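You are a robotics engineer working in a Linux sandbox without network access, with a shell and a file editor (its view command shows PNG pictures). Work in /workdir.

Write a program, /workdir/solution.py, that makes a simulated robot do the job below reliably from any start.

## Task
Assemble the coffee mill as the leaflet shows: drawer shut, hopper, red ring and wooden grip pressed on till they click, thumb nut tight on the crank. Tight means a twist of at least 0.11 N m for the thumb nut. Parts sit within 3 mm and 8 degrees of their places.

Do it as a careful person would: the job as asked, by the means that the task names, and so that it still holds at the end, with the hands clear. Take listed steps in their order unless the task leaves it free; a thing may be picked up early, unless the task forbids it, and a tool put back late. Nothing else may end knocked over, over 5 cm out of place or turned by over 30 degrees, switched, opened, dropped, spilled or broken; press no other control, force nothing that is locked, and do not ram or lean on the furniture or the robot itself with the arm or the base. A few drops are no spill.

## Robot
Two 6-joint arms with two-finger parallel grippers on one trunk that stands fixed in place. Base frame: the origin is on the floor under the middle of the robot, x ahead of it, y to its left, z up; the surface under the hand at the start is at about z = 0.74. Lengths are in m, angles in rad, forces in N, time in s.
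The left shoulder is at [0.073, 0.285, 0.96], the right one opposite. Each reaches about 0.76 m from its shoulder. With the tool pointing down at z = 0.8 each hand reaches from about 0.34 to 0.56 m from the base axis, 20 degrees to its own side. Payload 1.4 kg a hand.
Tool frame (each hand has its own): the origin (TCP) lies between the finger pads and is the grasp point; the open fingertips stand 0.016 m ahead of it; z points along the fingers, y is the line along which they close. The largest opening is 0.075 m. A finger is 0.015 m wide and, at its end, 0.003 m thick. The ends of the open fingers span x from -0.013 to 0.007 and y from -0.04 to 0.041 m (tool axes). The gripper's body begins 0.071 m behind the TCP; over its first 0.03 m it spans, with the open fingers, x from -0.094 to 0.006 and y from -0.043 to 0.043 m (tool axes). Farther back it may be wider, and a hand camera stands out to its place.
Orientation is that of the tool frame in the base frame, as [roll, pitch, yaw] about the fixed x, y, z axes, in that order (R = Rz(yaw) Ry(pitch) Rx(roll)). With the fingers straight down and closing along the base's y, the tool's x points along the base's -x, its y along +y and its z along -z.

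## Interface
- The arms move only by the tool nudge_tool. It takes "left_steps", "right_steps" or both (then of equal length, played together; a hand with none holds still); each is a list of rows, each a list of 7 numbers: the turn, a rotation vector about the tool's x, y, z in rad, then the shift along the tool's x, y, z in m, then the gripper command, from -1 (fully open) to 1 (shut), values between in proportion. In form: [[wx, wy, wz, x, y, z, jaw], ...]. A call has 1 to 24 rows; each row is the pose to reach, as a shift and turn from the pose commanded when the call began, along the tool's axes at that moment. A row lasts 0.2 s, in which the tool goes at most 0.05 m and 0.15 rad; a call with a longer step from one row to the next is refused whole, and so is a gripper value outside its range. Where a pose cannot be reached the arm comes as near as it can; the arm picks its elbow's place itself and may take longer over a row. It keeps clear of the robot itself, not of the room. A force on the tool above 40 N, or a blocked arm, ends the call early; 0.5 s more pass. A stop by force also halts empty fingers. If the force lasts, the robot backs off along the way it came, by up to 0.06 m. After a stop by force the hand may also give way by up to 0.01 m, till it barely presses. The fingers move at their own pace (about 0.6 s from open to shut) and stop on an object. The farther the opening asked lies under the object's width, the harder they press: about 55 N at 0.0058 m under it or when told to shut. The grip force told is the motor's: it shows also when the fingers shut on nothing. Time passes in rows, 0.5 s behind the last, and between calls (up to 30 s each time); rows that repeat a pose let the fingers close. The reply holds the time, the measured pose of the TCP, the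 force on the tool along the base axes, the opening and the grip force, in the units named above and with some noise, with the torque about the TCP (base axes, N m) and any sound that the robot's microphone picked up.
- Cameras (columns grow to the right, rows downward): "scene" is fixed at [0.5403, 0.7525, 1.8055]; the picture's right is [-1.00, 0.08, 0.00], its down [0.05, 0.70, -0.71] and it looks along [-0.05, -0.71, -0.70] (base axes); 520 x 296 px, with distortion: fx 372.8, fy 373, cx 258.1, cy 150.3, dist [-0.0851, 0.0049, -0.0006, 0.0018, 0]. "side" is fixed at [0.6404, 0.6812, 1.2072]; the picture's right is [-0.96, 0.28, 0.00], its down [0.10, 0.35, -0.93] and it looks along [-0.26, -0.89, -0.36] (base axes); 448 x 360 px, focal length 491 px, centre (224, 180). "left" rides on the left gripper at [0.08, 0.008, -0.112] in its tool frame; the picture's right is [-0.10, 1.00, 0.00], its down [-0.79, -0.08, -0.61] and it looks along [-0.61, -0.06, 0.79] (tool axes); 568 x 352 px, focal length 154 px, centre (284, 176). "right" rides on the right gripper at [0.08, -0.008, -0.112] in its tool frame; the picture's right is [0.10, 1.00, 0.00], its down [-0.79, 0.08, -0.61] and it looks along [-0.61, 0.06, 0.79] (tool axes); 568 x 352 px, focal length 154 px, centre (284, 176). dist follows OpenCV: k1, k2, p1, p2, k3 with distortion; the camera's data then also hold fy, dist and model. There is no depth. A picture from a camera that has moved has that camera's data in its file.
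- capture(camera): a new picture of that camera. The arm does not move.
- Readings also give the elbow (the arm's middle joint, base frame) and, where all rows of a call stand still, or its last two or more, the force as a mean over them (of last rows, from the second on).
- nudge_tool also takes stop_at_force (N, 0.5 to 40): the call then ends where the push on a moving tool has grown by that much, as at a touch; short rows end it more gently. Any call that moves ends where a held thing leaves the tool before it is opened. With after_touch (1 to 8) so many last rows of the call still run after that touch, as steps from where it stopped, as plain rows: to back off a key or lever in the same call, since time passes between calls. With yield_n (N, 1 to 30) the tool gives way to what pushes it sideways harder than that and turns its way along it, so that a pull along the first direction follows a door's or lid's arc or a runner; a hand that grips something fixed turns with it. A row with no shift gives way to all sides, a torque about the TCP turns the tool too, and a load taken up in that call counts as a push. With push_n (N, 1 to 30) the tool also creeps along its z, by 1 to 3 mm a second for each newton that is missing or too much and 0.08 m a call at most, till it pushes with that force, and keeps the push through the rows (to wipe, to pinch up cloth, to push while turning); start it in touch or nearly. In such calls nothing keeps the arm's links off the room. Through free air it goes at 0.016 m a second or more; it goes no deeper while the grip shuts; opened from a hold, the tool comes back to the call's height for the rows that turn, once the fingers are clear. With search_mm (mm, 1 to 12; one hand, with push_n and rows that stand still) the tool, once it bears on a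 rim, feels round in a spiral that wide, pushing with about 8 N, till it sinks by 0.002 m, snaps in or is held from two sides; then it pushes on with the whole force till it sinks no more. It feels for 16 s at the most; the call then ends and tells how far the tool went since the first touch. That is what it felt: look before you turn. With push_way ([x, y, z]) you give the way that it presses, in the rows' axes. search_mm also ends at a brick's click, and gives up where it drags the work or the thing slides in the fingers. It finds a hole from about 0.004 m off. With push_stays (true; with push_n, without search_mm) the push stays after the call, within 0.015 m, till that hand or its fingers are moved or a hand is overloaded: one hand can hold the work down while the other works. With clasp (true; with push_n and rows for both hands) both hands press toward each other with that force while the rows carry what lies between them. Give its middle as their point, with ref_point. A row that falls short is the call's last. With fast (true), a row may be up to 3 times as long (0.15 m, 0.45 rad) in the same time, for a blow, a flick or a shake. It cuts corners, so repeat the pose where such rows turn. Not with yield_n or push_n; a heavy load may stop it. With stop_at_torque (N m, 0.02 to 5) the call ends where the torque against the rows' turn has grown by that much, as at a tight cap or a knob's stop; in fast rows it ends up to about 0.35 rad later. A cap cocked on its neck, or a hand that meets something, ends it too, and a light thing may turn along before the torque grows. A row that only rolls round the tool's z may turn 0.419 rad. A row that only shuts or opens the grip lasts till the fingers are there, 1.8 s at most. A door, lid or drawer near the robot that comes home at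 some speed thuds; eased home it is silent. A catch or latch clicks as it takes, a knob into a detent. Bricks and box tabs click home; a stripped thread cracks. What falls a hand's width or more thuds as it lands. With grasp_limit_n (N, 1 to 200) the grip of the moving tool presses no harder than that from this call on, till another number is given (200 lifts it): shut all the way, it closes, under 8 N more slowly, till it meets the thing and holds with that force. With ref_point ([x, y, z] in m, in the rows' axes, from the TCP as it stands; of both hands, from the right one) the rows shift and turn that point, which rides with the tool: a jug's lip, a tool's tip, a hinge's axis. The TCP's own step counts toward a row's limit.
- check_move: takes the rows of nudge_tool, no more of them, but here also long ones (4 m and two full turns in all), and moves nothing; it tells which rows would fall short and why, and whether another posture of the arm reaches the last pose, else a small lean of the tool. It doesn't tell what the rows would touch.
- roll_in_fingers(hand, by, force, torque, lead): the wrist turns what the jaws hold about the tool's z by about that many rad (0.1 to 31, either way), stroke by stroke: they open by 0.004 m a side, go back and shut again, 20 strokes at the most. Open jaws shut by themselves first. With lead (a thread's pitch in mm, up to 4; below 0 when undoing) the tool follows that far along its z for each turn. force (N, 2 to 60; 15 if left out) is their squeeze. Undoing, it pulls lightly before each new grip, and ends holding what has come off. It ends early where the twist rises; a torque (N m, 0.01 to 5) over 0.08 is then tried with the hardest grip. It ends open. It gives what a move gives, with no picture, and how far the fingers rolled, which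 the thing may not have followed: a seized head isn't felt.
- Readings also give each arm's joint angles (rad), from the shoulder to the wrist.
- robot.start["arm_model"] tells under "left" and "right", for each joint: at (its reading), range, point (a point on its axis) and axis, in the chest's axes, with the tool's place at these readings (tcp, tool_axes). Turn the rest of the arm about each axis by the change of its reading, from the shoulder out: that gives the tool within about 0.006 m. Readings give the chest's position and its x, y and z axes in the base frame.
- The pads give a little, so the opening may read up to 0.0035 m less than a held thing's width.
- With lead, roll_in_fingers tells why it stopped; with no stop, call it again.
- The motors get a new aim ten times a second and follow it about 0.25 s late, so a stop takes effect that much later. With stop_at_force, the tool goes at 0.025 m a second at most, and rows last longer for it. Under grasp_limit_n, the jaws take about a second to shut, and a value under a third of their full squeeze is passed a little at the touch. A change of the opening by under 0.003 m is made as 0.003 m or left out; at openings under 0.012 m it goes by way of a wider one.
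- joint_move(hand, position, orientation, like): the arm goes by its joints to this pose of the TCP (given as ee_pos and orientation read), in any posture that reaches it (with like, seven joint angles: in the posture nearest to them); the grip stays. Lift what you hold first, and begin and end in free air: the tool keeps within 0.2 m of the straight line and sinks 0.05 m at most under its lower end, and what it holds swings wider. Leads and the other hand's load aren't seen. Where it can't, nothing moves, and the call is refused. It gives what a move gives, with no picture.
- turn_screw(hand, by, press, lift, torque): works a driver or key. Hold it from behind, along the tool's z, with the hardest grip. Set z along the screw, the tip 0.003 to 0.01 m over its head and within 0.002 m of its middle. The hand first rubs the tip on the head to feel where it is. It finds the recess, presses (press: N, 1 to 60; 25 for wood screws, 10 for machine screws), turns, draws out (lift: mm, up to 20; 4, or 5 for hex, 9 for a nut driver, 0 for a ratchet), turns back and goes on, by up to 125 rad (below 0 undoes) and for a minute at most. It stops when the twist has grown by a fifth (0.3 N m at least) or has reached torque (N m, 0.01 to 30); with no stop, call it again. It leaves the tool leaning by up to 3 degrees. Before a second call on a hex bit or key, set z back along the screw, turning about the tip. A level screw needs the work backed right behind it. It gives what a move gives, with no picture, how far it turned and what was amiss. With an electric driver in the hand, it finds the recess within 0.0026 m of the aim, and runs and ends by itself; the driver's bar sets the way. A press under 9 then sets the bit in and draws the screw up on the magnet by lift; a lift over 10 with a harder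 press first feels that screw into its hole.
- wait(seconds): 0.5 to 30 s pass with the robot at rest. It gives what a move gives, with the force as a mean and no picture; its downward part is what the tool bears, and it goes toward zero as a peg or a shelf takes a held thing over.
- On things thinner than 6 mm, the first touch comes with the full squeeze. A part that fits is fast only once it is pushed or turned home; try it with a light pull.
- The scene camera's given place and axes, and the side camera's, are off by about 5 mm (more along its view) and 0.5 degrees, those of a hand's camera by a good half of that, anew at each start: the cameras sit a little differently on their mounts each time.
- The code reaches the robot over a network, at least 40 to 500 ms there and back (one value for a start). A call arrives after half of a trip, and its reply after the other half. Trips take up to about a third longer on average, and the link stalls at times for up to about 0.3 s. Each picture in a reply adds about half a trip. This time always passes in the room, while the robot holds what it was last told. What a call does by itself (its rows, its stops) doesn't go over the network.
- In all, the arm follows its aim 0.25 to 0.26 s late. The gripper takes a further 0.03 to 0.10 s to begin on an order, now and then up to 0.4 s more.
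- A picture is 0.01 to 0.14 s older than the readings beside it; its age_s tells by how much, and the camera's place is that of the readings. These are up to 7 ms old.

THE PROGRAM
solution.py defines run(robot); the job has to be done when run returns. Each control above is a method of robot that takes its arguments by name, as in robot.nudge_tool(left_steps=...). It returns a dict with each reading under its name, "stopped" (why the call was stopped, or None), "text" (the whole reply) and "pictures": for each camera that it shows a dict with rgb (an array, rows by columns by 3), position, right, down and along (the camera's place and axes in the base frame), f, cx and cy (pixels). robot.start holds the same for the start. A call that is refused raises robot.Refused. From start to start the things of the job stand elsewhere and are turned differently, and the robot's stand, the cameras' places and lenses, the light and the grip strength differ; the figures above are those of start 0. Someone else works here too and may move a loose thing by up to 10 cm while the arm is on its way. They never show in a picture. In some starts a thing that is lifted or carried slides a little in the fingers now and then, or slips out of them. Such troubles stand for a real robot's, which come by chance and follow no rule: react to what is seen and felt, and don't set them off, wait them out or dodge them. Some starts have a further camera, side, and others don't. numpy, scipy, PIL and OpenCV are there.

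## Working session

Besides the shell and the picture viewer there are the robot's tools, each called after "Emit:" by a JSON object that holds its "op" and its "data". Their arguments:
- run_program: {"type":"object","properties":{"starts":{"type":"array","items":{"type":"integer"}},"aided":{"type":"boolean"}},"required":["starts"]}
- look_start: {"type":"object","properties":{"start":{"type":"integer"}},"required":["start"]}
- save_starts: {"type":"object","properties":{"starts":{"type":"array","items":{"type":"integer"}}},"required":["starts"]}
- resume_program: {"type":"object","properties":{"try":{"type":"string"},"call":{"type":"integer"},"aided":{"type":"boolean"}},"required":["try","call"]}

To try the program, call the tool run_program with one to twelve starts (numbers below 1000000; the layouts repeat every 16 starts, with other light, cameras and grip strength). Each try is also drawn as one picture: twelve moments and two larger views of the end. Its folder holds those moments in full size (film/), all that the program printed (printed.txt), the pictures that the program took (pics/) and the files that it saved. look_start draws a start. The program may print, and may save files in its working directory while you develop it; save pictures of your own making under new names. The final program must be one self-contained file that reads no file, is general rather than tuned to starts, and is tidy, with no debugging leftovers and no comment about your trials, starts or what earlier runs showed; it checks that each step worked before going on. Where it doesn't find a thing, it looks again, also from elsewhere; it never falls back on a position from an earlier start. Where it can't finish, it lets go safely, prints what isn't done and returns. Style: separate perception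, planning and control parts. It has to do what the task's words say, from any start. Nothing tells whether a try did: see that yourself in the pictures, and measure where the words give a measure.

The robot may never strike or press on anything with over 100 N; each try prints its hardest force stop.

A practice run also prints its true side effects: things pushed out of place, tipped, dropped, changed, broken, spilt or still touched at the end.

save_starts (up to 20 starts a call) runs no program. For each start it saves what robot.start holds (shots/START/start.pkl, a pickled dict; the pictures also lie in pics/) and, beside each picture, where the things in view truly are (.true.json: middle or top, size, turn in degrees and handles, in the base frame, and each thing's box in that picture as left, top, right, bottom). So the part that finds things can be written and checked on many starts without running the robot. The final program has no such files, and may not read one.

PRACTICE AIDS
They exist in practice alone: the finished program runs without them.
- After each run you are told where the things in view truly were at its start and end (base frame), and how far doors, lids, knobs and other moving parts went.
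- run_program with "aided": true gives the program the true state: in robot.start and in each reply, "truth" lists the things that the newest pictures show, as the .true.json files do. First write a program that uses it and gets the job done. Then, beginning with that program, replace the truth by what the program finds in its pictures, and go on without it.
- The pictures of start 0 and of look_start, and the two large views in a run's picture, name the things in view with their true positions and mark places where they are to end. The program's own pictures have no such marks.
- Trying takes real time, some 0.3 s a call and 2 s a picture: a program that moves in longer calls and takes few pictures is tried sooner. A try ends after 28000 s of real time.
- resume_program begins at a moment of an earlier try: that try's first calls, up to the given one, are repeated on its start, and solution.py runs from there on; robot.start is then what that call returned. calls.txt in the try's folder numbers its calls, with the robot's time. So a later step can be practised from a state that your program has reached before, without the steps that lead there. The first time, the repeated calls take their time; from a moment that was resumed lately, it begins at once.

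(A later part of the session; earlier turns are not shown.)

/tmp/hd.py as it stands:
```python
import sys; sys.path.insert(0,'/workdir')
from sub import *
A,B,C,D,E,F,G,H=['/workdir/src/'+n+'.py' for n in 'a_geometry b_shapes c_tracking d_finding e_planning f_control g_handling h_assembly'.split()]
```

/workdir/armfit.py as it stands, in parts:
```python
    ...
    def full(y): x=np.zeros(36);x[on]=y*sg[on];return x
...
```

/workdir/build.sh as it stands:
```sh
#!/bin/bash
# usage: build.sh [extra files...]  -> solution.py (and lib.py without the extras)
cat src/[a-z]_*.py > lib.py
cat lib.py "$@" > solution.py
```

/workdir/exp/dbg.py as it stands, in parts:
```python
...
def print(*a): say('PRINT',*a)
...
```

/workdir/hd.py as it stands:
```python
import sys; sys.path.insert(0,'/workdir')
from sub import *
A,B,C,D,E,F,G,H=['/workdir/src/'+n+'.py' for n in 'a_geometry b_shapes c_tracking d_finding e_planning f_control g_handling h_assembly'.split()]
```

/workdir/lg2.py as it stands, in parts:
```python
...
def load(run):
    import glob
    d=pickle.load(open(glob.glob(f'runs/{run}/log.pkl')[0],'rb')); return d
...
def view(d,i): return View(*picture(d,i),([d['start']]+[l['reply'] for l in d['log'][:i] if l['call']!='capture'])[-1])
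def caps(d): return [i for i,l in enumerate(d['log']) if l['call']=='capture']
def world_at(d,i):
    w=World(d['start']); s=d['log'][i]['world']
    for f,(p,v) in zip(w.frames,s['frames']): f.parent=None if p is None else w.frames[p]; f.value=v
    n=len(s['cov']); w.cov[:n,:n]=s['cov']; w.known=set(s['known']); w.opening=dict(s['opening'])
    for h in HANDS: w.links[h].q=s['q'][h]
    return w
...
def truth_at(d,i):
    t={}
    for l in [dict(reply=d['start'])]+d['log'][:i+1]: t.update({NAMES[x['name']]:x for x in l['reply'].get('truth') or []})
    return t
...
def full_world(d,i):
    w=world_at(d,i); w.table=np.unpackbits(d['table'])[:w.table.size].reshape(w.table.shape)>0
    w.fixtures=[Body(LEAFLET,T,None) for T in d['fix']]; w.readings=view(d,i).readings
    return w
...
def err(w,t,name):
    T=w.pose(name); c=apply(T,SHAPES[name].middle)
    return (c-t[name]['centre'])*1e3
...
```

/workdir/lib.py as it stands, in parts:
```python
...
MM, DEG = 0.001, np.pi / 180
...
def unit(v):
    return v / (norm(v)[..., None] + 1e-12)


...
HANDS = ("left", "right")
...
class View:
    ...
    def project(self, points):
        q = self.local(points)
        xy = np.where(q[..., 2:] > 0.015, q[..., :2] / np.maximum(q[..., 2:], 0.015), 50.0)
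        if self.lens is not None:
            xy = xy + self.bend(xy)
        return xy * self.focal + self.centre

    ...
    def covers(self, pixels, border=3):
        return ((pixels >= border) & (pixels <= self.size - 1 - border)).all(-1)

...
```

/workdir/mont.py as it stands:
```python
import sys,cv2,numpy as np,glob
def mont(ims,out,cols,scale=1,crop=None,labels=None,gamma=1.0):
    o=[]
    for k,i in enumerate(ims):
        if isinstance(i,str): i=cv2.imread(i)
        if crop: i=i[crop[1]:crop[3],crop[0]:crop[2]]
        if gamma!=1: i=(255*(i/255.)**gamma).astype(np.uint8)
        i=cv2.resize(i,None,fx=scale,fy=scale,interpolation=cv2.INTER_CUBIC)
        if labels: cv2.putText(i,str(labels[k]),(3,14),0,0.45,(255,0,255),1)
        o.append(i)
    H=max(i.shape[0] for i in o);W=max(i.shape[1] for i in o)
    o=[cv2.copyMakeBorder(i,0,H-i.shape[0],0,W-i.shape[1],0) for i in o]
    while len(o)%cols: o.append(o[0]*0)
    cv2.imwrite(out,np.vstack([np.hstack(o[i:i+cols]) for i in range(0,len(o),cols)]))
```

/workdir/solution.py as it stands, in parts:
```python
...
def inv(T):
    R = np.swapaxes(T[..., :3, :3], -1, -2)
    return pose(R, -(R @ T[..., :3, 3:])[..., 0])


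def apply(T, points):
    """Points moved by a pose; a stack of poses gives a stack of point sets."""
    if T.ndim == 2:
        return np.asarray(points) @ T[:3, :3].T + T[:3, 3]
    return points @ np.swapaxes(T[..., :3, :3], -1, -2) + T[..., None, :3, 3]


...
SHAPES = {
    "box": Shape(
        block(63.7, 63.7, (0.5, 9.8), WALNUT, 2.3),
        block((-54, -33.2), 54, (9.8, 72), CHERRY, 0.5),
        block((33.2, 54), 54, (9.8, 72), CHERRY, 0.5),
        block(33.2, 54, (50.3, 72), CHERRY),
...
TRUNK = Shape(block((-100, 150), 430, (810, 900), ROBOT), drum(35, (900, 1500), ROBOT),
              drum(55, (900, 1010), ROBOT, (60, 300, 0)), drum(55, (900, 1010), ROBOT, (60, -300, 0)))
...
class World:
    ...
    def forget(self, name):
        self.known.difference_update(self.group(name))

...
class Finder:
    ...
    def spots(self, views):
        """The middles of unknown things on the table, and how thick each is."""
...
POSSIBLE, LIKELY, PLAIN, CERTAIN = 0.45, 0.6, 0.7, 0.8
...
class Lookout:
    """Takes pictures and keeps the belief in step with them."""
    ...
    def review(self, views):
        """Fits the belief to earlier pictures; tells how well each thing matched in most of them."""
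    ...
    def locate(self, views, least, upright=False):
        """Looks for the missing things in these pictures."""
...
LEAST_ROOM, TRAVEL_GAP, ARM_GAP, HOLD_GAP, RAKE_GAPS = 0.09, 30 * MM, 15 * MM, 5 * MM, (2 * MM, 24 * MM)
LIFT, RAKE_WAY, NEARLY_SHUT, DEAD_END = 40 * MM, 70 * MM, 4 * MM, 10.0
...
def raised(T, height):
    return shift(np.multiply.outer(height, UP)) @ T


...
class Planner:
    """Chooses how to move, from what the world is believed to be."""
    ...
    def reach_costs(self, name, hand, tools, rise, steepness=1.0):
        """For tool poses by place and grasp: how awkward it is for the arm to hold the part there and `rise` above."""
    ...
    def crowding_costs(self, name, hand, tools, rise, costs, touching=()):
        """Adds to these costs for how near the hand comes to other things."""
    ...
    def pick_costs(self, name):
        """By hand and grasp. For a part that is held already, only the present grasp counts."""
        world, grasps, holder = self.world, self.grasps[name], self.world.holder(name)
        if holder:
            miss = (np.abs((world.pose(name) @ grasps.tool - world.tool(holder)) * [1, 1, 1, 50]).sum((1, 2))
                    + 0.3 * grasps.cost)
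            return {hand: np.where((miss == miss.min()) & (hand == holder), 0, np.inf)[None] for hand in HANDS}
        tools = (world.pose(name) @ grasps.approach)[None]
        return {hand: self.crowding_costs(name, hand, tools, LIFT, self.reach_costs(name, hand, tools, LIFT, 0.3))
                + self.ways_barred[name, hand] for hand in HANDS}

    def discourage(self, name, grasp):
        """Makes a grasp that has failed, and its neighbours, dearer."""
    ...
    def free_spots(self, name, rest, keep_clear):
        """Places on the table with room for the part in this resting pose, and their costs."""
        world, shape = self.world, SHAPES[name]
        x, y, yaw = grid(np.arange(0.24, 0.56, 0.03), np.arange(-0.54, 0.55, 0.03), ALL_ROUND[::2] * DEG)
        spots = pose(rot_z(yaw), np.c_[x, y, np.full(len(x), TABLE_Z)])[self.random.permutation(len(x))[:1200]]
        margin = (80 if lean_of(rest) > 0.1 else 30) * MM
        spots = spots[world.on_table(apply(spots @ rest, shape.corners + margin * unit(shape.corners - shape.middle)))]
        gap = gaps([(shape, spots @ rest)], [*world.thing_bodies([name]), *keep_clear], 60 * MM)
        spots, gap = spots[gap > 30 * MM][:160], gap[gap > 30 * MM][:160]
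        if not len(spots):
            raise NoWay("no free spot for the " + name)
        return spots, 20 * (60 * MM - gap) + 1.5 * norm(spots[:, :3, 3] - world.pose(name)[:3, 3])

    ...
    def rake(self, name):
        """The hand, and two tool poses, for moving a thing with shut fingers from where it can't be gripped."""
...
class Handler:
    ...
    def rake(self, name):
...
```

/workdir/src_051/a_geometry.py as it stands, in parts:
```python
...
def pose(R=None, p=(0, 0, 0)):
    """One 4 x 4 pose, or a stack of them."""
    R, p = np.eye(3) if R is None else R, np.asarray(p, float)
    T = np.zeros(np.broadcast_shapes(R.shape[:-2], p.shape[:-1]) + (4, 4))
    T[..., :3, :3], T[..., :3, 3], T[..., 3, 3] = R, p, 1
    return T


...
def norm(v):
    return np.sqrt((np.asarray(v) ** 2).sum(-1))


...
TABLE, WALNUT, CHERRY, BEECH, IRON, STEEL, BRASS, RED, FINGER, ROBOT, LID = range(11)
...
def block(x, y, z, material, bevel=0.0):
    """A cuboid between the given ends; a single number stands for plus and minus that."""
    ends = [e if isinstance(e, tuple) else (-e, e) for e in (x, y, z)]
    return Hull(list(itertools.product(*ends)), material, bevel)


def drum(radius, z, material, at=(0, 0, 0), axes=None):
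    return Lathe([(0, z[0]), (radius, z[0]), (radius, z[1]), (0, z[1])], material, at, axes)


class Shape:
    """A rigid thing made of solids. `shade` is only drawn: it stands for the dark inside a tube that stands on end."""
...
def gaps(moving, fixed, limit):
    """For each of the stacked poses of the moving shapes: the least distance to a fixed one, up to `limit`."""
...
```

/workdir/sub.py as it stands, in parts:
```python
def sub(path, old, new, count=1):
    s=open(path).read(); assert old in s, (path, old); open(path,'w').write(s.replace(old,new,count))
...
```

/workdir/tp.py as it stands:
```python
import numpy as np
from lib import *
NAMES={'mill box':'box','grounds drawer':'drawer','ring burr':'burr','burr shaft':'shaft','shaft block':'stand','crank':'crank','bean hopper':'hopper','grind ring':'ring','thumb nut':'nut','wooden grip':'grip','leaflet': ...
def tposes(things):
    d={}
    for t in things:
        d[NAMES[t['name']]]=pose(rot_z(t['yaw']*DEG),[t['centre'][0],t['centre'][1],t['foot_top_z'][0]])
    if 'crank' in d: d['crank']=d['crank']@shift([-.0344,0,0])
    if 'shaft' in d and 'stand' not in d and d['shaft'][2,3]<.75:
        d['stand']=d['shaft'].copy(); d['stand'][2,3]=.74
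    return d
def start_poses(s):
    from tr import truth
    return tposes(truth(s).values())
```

View /workdir/v/a.png

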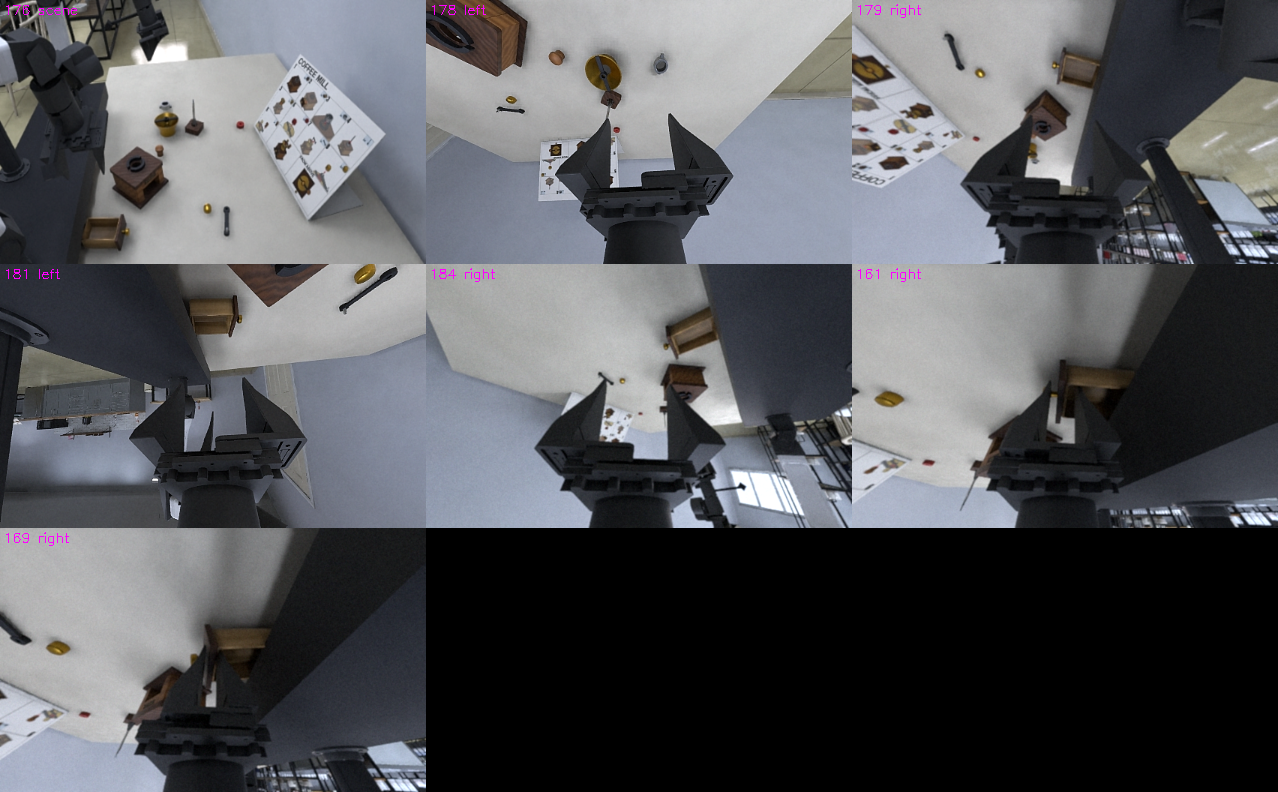

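```bash
cd /workdir && cat > t50.py <<'EOF'
from lg2 import *
d=load('054_start81')
ims=[];lab=[]
for i in (175,178,180,183,160,168):
    v=view(d,i); w=full_world(d,i); v.pose=w.cameras[v.camera].pose
    im=(255*np.clip(v.image[...,::-1]/255,0,1)**.55).astype(np.uint8).copy()
    for (x,z),col in (((150,900),(0,0,255)),((150,810),(0,255,0)),((150,740),(255,0,0)),((200,740),(0,255,255))):
        P=np.c_[np.full(90,x),np.linspace(-430,430,90),np.full(90,z)]*MM
        for p in v.project(P):
            if abs(p).max()<2000: cv2.circle(im,tuple(map(int,p.round())),1,col,-1)
    ims.append(cv2.resize(im,(568,352))); lab.append('%d %s'%(i+1,v.camera))
mont(ims,'v/a.png',2,labels=lab)
EOF
python t50.py; grep -n "TRUNK" src/*.py
```

```text
src/b_shapes.py:111:TRUNK = Shape(block((-100, 150), 430, (810, 900), ROBOT), drum(35, (900, 1500), ROBOT),
src/c_tracking.py:361:        bodies = [Body(TRUNK, np.eye(4), None)]
src/e_planning.py:128:        fixed = world.thing_bodies([*without, *(world.group(load) if load else [])]) + [(TRUNK, np.eye(4)), *keep_clear]
```

View /workdir/v/a.png

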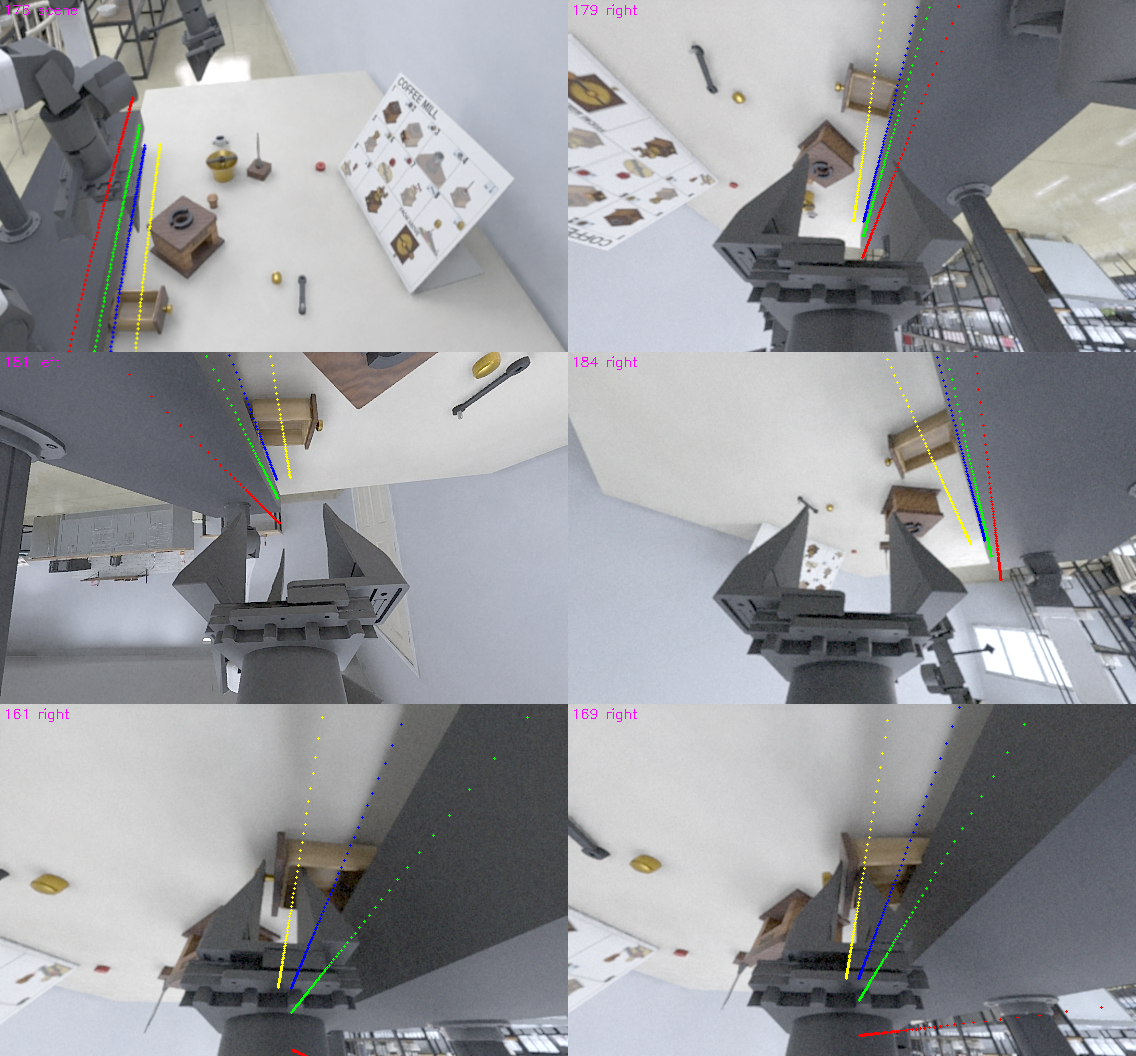

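```bash
cd /workdir && cat > t51.py <<'EOF'
from lg2 import *
X,Z=np.meshgrid(np.arange(90,221,2),np.arange(720,921,2))
ys=np.linspace(-350,350,30)
ims=[]
for run in ('054_start81','054_start57','054_start78'):
    d=load(run); S=np.zeros(X.shape); n=0
    for i in [i for i in caps(d) if i>40][::2][:110]:
        v=view(d,i); w=world_at(d,i); v.pose=w.cameras[v.camera].pose
        g=cv2.GaussianBlur(np.log(v.image.mean(-1)+8),(0,0),1); gy,gx=np.gradient(g); G=np.dstack([gx,gy]).astype(np.float32)
        P=np.stack([np.repeat(X.ravel()[:,None],30,1),np.tile(ys,(X.size,1)),np.repeat(Z.ravel()[:,None],30,1)],-1)*MM
        p=v.project(P); t=unit(v.project(P+[0,.005,0])-p+1e-9); ok=v.covers(p)
        s=cv2.remap(G,p.astype(np.float32),None,cv2.INTER_LINEAR)
        a=np.clip(s[...,0]*t[...,1]-s[...,1]*t[...,0],-.05,.05)*ok
        S+=np.abs(a.sum(1)).reshape(X.shape)*(v.camera in HANDS)
    pk=(S>=cv2.dilate(S,np.ones((9,9))))
    print(run,[(int(X[k]),int(Z[k]),round(S[k],1)) for k in sorted(zip(*np.nonzero(pk)),key=lambda k:-S[k])[:5]])
    ims.append(cv2.resize(cv2.applyColorMap((255*S/S.max()).astype(np.uint8)[::-1],cv2.COLORMAP_JET),None,fx=4,fy=4,interpolation=0))
cv2.imwrite('v/a.png',np.hstack(ims))
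EOF
python t51.py
```

```text
054_start81 [(156, 748, np.float64(20.4)), (152, 734, np.float64(19.5)), (160, 766, np.float64(19.5)), (162, 794, np.float64(19.1)), (166, 876, np.float64(16.2))]
054_start57 [(158, 746, np.float64(42.1)), (160, 858, np.float64(37.9)), (164, 798, np.float64(36.3)), (178, 836, np.float64(33.4)), (188, 864, np.float64(26.0))]
054_start78 [(158, 796, np.float64(27.7)), (152, 744, np.float64(26.6)), (156, 858, np.float64(26.5)), (156, 766, np.float64(25.7)), (184, 866, np.float64(19.8))]
```

View /workdir/v/a.png

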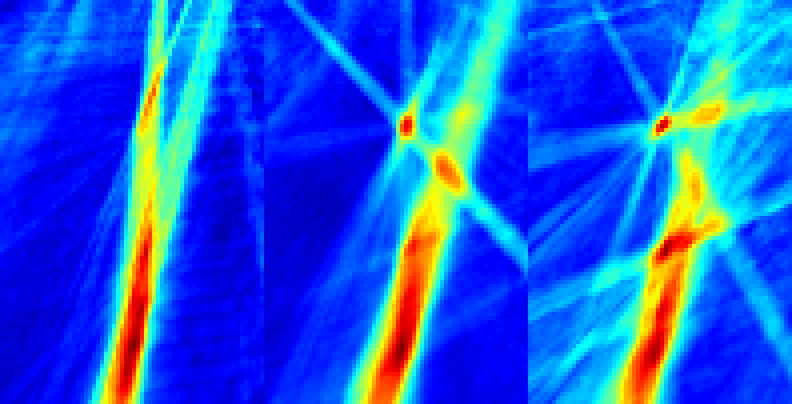

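```bash
cd /workdir && cp -r src src_054 && python - <<'EOF'
from hd import *
sub(B,'''TRUNK = Shape(block((-100, 150), 430, (810, 900), ROBOT), drum(35, (900, 1500), ROBOT),
              drum(55, (900, 1010), ROBOT, (60, 300, 0)), drum(55, (900, 1010), ROBOT, (60, -300, 0)))''',
'''TRUNK = Shape(block((-100, 160), 430, (794, 860), ROBOT), drum(35, (860, 1500), ROBOT),
              drum(55, (860, 1010), ROBOT, (60, 300, 0)), drum(55, (860, 1010), ROBOT, (60, -300, 0)))''')
sub(E,'''        return spots, 20 * (60 * MM - gap) + 1.5 * norm(spots[:, :3, 3] - world.pose(name)[:3, 3])''',
'''        near_trunk = np.maximum(0.33 - spots[:, 0, 3], 0)
        return spots, 20 * (60 * MM - gap) + 10 * near_trunk + 1.5 * norm(spots[:, :3, 3] - world.pose(name)[:3, 3])''')
sub(E,'''        tools = (world.pose(name) @ grasps.approach)[None]
        return {hand: self.crowding_costs(name, hand, tools, LIFT, self.reach_costs(name, hand, tools, LIFT, 0.3))
                + self.ways_barred[name, hand] for hand in HANDS}''',
'''        tools = (world.pose(name) @ grasps.approach)[None]
        lifted = raised(world.pose(name), np.linspace(0, LIFT, 3))
        under_trunk = np.inf if gaps([(SHAPES[name], lifted)], [(TRUNK, np.eye(4))], HOLD_GAP).min() < HOLD_GAP else 0
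        return {hand: self.crowding_costs(name, hand, tools, LIFT, self.reach_costs(name, hand, tools, LIFT, 0.3))
                + self.ways_barred[name, hand] + under_trunk for hand in HANDS}''')
EOF
./build.sh; cp v/final_051.py solution.py; python t48.py; sed -n '/^def gaps/,/^def /p' src/a_geometry.py; cat dryall.sh; sed -n 1,60p dry5.py
```

```text
172 187 ['s', 's', 'l', 'r', 'l', 'r', 's', 's'] true [ 0.217 -0.163  0.762] 82.0 spots [[ 0.205 -0.155]] [0.045] limits 0.009575 0.09377770920605678
  at truth 0.4016914029490976 on table [ True] [(np.float64(0.37), 75, array([ 0.212, -0.166])), (np.float64(0.36), -120, array([0.405, 0.255]))]
172 213 ['s', 's', 'l', 'r', 'l', 'r', 's', 's', 'l', 's', 'l', 'l', 'l', 's', 'r', 's', 'r', 'r', 'r', 's', 's', 's', 'l', 'r'] true [ 0.217 -0.163  0.762] 82.0 spots [[ 0.19  -0.155]] [0.041] limits 0.009575 0.09377770920605678
  at truth 0.40206406032218445 on table [ True] [(np.float64(0.47), 75, array([ 0.214, -0.163]))]
[ 0.1  -0.85  0.74] [0.945 0.845 0.74 ] 0.005
102 143 ['s', 's', 'l', 'r', 'l', 'r', 's', 's', 'l', 's', 'l', 'l', 'l', 's', 'r', 's', 'r', 'r', 'r', 's', 's', 's', 'l', 'r'] true [ 0.187 -0.168  0.762] 88.0 spots [[ 0.18  -0.165]] [0.046] limits 0.009575 0.09377770920605678
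  at truth 0.5214333841382583 on table [ True] [(np.float64(0.52), 90, array([ 0.188, -0.171]))]
143 155 ['s', 's', 'l', 'r', 'l', 'r', 's', 's'] true [ 0.187 -0.168  0.762] 88.0 spots [[ 0.19  -0.165]] [0.042] limits 0.009575 0.09377770920605678
  at truth 0.5482474900797257 on table [ True] [(np.float64(0.54), 90, array([ 0.185, -0.172]))]
def gaps(moving, fixed, limit):
    """For each of the stacked poses of the moving shapes: the least distance to a fixed one, up to `limit`."""
    least = np.full(len(moving[0][1]), limit)
    for a, poses in moving:
        middles = apply(poses, a.middle[None])
        for b, T, *_ in fixed:
            near = np.flatnonzero((norm(middles[:, 0] - apply(T, b.middle)) < a.radius + b.radius + limit)
                                  & (least > 0))
            if len(near):
                near = near[b.gap_to(apply(inv(T), middles[near]), a.radius + limit) < a.radius + limit]
            for some in batches(near, 100):
                a_in_b = inv(T) @ poses[some]
                least[some] = np.min([least[some], b.gap_to(apply(a_in_b, a.feelers), limit),
                                      a.gap_to(apply(inv(a_in_b), b.feelers), limit)], axis=0)
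    return least


def cast(bodies, eye, rays):
#!/bin/bash
export OMP_NUM_THREADS=1
L=${@:-$(seq 0 15)}
echo $L | tr ' ' '\n' | xargs -P2 -I{} timeout 250 python3 dry.py {}
for n in $L; do echo "$n: $(grep 'PICK' v/dry$n.txt | awk '{printf "%s-%s%s ", substr($3,1,2), substr($4,1,1), $6}') $(grep 'PICK box' v/dry$n.txt | sed 's/.*goal//') $(tail -1 v/dry$n.txt | cut -c1-12)"; grep "Setback\|Error\|Not done" v/dry$n.txt | cut -c5-120 | uniq -c; done
import numpy as np, solution as S, sys
from lg2 import load
d=load(sys.argv[1]); rep=dict(d['log'][int(sys.argv[2])-1]['reply'])
class Fake:
    Refused=RuntimeError; start=rep
    def nudge_tool(s,**k): return rep
    wait=nudge_tool
S._out.append(open('v/dry5.txt','w')); S.run(Fake())
```

```bash
cd /workdir && python - <<'EOF'
from hd import *
sub(B,'''TRUNK = Shape(block((-100, 160), 430, (794, 860), ROBOT), drum(35, (860, 1500), ROBOT),
              drum(55, (860, 1010), ROBOT, (60, 300, 0)), drum(55, (860, 1010), ROBOT, (60, -300, 0)))''',
'''TRUNK = Shape(block((-100, 160), 430, (794, 860), ROBOT), block((-100, 150), 430, (860, 900), ROBOT),
              drum(35, (900, 1500), ROBOT), *(drum(55, (900, 1010), ROBOT, (60, y, 0)) for y in (-300, 300)))''')
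EOF
./build.sh; cp v/final_051.py solution.py
cat > t52.py <<'EOF'
from lg2 import *
import time
np.set_printoptions(precision=3,suppress=True)
d=load('054_start81')
for lo,hi in ((172,179),(172,187),(102,117),(143,155)):
    idx=[i for i in caps(d) if lo<=i<hi]
    w=full_world(d,idx[-1]); w.forget('drawer'); views=[view(d,i) for i in idx]
    L=Lookout(None,w); L.review(views); L.locate(views,PLAIN if len(idx)<5 else LIKELY)
    t=truth_at(d,idx[-1]); print(lo,hi,len(idx),'drawer' in w.known, err(w,t,'drawer'))
    if 'drawer' in w.known:
        P=Planner(w); print('  pick',{h:c.min() for h,c in P.pick_costs('drawer').items()})
        try:
            t0=time.time(); h,a,b=P.rake('drawer'); print('  rake',h,apply(inv(w.pose('drawer'))@a,[0,0,.016]),(b-a)[:3,3],'%.0fs'%(time.time()-t0))
        except NoWay as e: print('  ',e)
EOF
python t52.py; head -30 dry.py
```

```text
172 179 4 False [-20.496  -0.852  91.428]
172 187 8 True [-1.914 -1.988  0.537]
  pick {'left': np.float64(inf), 'right': np.float64(inf)}
  rake right [ 0.001 -0.005  0.015] [0.069 0.012 0.   ] 12s
102 117 8 True [-2.01  -1.736  0.556]
  pick {'left': np.float64(inf), 'right': np.float64(inf)}
  rake right [ 0.003 -0.013  0.032] [0.069 0.012 0.   ] 12s
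143 155 8 True [-1.954 -1.469  0.553]
  pick {'left': np.float64(inf), 'right': np.float64(inf)}
  rake right [ 0.001 -0.015  0.038] [0.07 0.   0.  ] 11s
import sys,pickle,numpy as np
import solution as S
from tp import start_poses
class Fake:
    Refused=RuntimeError
    def __init__(s,n):
        s.start=pickle.load(open(f'shots/{n%16}/start.pkl','rb')); s.state={k:v for k,v in s.start.items() if k!='pictures'}; s.state.update(text='',stopped=None)
        s.cmd={h:S.read_pose(s.start,h) for h in S.HANDS}; s.width=.02
    def nudge_tool(s,**k):
        for h in S.HANDS:
            if h+'_steps' in k:
                r=k[h+'_steps'][-1]; T=s.cmd[h]=s.cmd[h]@S.pose(S.rot_exp(r[:3]),r[3:6])
                s.state.update({h+'_ee_pos':T[:3,3],h+'_orientation':S.Rotation.from_matrix(T[:3,:3]).as_euler('xyz'),h+'_grip_width':.0375*(1-r[6]) if r[6]<1 else s.width})
        return dict(s.state)
n=int(sys.argv[1]); fake=Fake(n)
def stock(s,*a):
    w=s.world
    for nm,T in start_poses(n%16).items():
        if nm in S.SHAPES: w.put(nm,T,S.spread(1,1,1,1))
    w.put('shaft',w.pose('shaft'),S.spread(1,1,1,1),w.things['stand'])
    import os
    f=f'v/world{n%16+16}.pkl'
    if os.path.exists(f):
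        d=pickle.load(open(f,'rb')); w.table=d['table']; w.fixtures=[S.Body(S.LEAFLET,T,None) for T in d['fix']]
S.Lookout.mend_spin=lambda *a:False; S.Lookout.take_stock=stock; S.Lookout.shoot=lambda *a:[]; S.Lookout.look=lambda *a:[]; S.STIFFNESS*=1e4; S.FRICTION_LAG*=1e-3
S.hook(S.Handler,'pick',before=lambda s,nm,p:setattr(fake,'width',p.grasp.width))
S.hook(S.Assembly,'shut_drawer',before=lambda s:setattr(fake,'width',0))
S.Wrench.twist=lambda s:1
def fc(s,dr=(0,)):
    T=s.world.pose('crank'); d=(s.backstop-T)[:2,3]; a=np.arctan2(d[1],d[0])+(.2 if s.other.hand=='left' else .37)
```

```bash
cd /workdir && nproc && ./build.sh exp/dbg.py && sed -n 30,60p dry.py; timeout 280 python dry.py 0; tail -5 v/dry0.txt | cut -c1-200; grep -c PICK v/dry0.txt; cp v/final_051.py solution.py
```

```text
2
    T=s.world.pose('crank'); d=(s.backstop-T)[:2,3]; a=np.arctan2(d[1],d[0])+(.2 if s.other.hand=='left' else .37)
    if 'grip' in s.world.group('box'): a=S.yaw_of(s.world.pose('box'))
    s.world.put('crank',S.pose(S.rot_z(a)@S.rot_y(dr[-1]),T[:3,3]),np.ones(6),s.world.things['box']); s.handler.lookout.matches={'crank':1}; return a
S.Arm.press_home=lambda s:True
def pb(s,t,*a): fake.width=t; s.other.heard='snap'
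S.hook(S.Wrench,'pinch',before=pb)
S.Wrench.find_crank=fc
S._out.append(open(f'v/dry{n}.txt','w')); S.Spy.dump=lambda s:S.say('cpu',S.time.process_time())
S.run(fake)
248   let_go_of_crank right w 72.5 
254   turn_crank right w 72.5 
256 PRINT The mill is assembled.
256 VERDICT 
256 cpu 25.109769651
11
```

```bash
cd /workdir && ./build.sh exp/dbg.py && timeout 560 ./dryall.sh 2>&1 | cut -c1-200; cp v/final_051.py solution.py
```

```text
0: bo-r0.4 dr-r1.6 dr-l0.5 bu-l1.0 bu-l0.0 sh-r2.9 ho-r0.9 ri-r0.1 cr-r0.2 nu-r0.6 gr-r0.0   [300. -25. 740.] yaw 165 256 cpu 25.5
1: bo-l0.3 dr-l2.1 dr-r0.3 bu-l0.1 sh-l0.0 ho-l2.4 ho-r0.3 ri-l0.8 ri-l0.0 cr-r0.2 nu-r0.8 gr-l0.1   [300.   0. 740.] yaw 45 274 cpu 29.2
2: bo-r0.6 dr-l2.0 dr-r0.2 bu-l0.0 sh-l0.7 ho-r0.4 ri-l0.0 cr-l0.1 nu-r1.1 gr-r1.0 gr-l1.1 gr-l0.0   [300. -25. 740.] yaw 15 263 cpu 42.9
      1 PRINT Setback in trying to put the grip on: no free path for the right arm
3: bo-l0.7 dr-l1.6 dr-r1.1 bu-l0.2 sh-l0.4 ho-r8.2 ho-r0.0 ri-l0.0 cr-l0.9 cr-l0.1 nu-r0.8 nu-r0.4 gr-r0.0   [300. -50. 740.] yaw 30 288 cpu 35.7
4: bo-l0.9 dr-l0.3 bu-l0.0 sh-l0.7 ho-r1.8 ho-r0.5 ri-l0.9 cr-r0.3 nu-r4.7 nu-l0.7 gr-r1.4 gr-r0.0   [320.  25. 740.] yaw 180 264 cpu 37.7
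5: bu-l0.5 bo-l0.6 dr-l0.8 bu-l0.1 sh-l0.0 ho-r2.7 ho-l0.4 ri-l0.5 ri-l0.0 cr-r0.3 nu-r0.7 gr-r0.1   [300.   0. 740.] yaw 165 269 cpu 40.3
6: bo-r1.3 dr-l0.6 bu-l1.5 sh-l1.9 ho-r1.6 ho-r0.1 ri-r0.0 cr-r0.8 nu-r1.1 nu-l0.6 gr-r0.0   [300.  75. 740.] yaw 60 251 cpu 36.1
7: bo-r0.5   [320. -25. 740.] yaw 135  38 cpu 6.86
      1 PRINT Setback in trying to shut the drawer: no grasp for the drawer where it was
      1 ibuteError: 'bool' object has no attribute 'astype'
8: cr-r0.5 bo-l0.4 dr-l0.1 bu-l0.0 sh-l1.6 ho-l0.7 ri-l0.0 cr-r0.0 nu-r1.0 nu-r0.7 gr-r0.1   [300.   0. 740.] yaw 120 258 cpu 32.9
9: bo-l1.0 dr-l1.1 dr-l0.5 bu-l1.1 bu-r0.1 sh-l0.0 ho-r1.2 ho-l0.2 ri-l1.2 cr-r1.7 nu-r1.2 nu-l0.4 gr-r0.0   [300.  75. 740.] yaw 135 286 cpu 45.0
10: bo-r0.4 dr-l0.9 bu-l0.0 sh-l0.1 ho-r0.7 ri-r0.0 cr-r0.2 nu-r0.7 gr-r0.1   [300.   0. 740.] yaw 165 224 cpu 24.9
11: bo-l0.4 dr-l1.9 dr-l0.4 bu-l0.2 sh-l0.0 ho-r0.9 ri-r1.2 ri-r0.0 cr-r0.2 nu-r0.7 gr-r0.1   [300.   0. 740.] yaw 165 248 cpu 27.8
12: bo-r0.6 dr-l2.0 dr-l0.2 bu-l0.0 sh-l0.7 ho-r0.5 ri-r0.0 cr-l0.4 nu-r1.3 nu-l0.6 gr-r1.3 gr-r0.0   [300.  25. 740.] yaw 105 257 cpu 36.4
13: bo-l0.8 dr-l1.3 dr-r0.4 bu-l0.1 sh-l1.2 ho-l3.0 ho-l1.1 ri-r0.7 ri-r0.0 cr-l0.4 nu-r0.7 gr-r1.1 gr-l1.5 gr-l0.0   [300. -50. 740.] yaw 60 286 cpu 52.6
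      1 PRINT Setback in trying to put the grip on: no free path for the right arm
14: ri-r0.3 bo-l0.4 dr-l0.9 dr-l0.3 bu-l0.1 sh-l0.7 ho-r1.7 ho-l0.5 ri-r0.0 cr-r0.1 nu-r0.7 gr-l0.1   [300.   0. 740.] yaw 150 272 cpu 38.1
15: bo-r0.5 dr-r1.2 dr-l0.0 bu-r2.7 bu-r0.0 sh-r4.8 ho-r0.7 ri-r0.0 cr-r0.0 nu-r0.7 gr-r0.1   [300.   0. 740.] yaw 165 256 cpu 36.4
```

```bash
cd /workdir && grep -B1 -A3 "AttributeError" v/dry7.txt | tail -6 | cut -c1-160; grep -B3 -A3 "no free path" v/dry2.txt v/dry13.txt | cut -c1-150; cat src_054/[a-z]_*.py exp/dbg.py > solution.py; timeout 400 ./dryall.sh 2 13 2>&1 | cut -c1-200; cp v/final_051.py solution.py
```

```text
                                      ^^^^^^^^^^^^^^^^^^^^^^^^^^^
AttributeError: 'bool' object has no attribute 'astype'

 38 VERDICT 
 38 cpu 6.866773122
v/dry2.txt-206   tighten right w 23.5 
v/dry2.txt-209   let_go_of_crank right w 49.5 
v/dry2.txt-211 PICK grip right cost 1.0 tilt 0 width 30 from [348.  86.] goal [ 450. -150.  740.] yaw -90
v/dry2.txt:213 PRINT Setback in trying to put the grip on: no free path for the right arm
v/dry2.txt-216 PICK grip left cost 1.1 tilt 46 width 30 from [348.  86.] goal [480.  90. 740.] yaw 60
v/dry2.txt-225   lifted w 29.8 grip
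v/dry2.txt-231 PICK grip left cost 0.0 tilt 12 width 30 from [480.  90.] goal [305.7  44.9 909.6] yaw 40
--
v/dry13.txt-229   tighten right w 23.5 
v/dry13.txt-232   let_go_of_crank right w 49.5 
v/dry13.txt-234 PICK grip right cost 1.1 tilt -6 width 30 from [361.  35.] goal [ 450. -150.  740.] yaw -90
v/dry13.txt:236 PRINT Setback in trying to put the grip on: no free path for the right arm
v/dry13.txt-239 PICK grip left cost 1.5 tilt 48 width 30 from [361.  35.] goal [510.  60. 740.] yaw 30
v/dry13.txt-249   lifted w 29.8 grip
v/dry13.txt-255 PICK grip left cost 0.0 tilt 12 width 30 from [510.  60.] goal [305.7  19.9 909.6] yaw 10
2: bo-r0.6 dr-l2.0 dr-r0.2 bu-l0.0 sh-l0.7 ho-r0.4 ri-l0.0 cr-l0.1 nu-r1.1 gr-r1.0 gr-l1.1 gr-l0.0   [300. -25. 740.] yaw 15 263 cpu 40.9
      1 PRINT Setback in trying to put the grip on: no free path for the right arm
13: bo-l0.8 dr-l1.3 dr-r0.4 bu-l0.1 sh-l1.2 ho-l3.0 ho-l1.1 ri-r0.7 ri-r0.0 cr-l0.4 nu-r0.7 gr-r1.1 gr-l1.5 gr-l0.0   [300. -50. 740.] yaw 60 286 cpu 46.5
      1 PRINT Setback in trying to put the grip on: no free path for the right arm
```

```bash
cd /workdir && ./build.sh && cp solution.py v/final_055.py && rm -rf src_055 && cp -r src src_055 && awk 'length>120' solution.py | wc -l && python -c "import solution" && python -m pyflakes solution.py 2>/dev/null; grep -nE "open\(|pickle|truth|start[0-9]|hook\(|say\(" solution.py; wc -l solution.py
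```

```text
0
2886 solution.py
```

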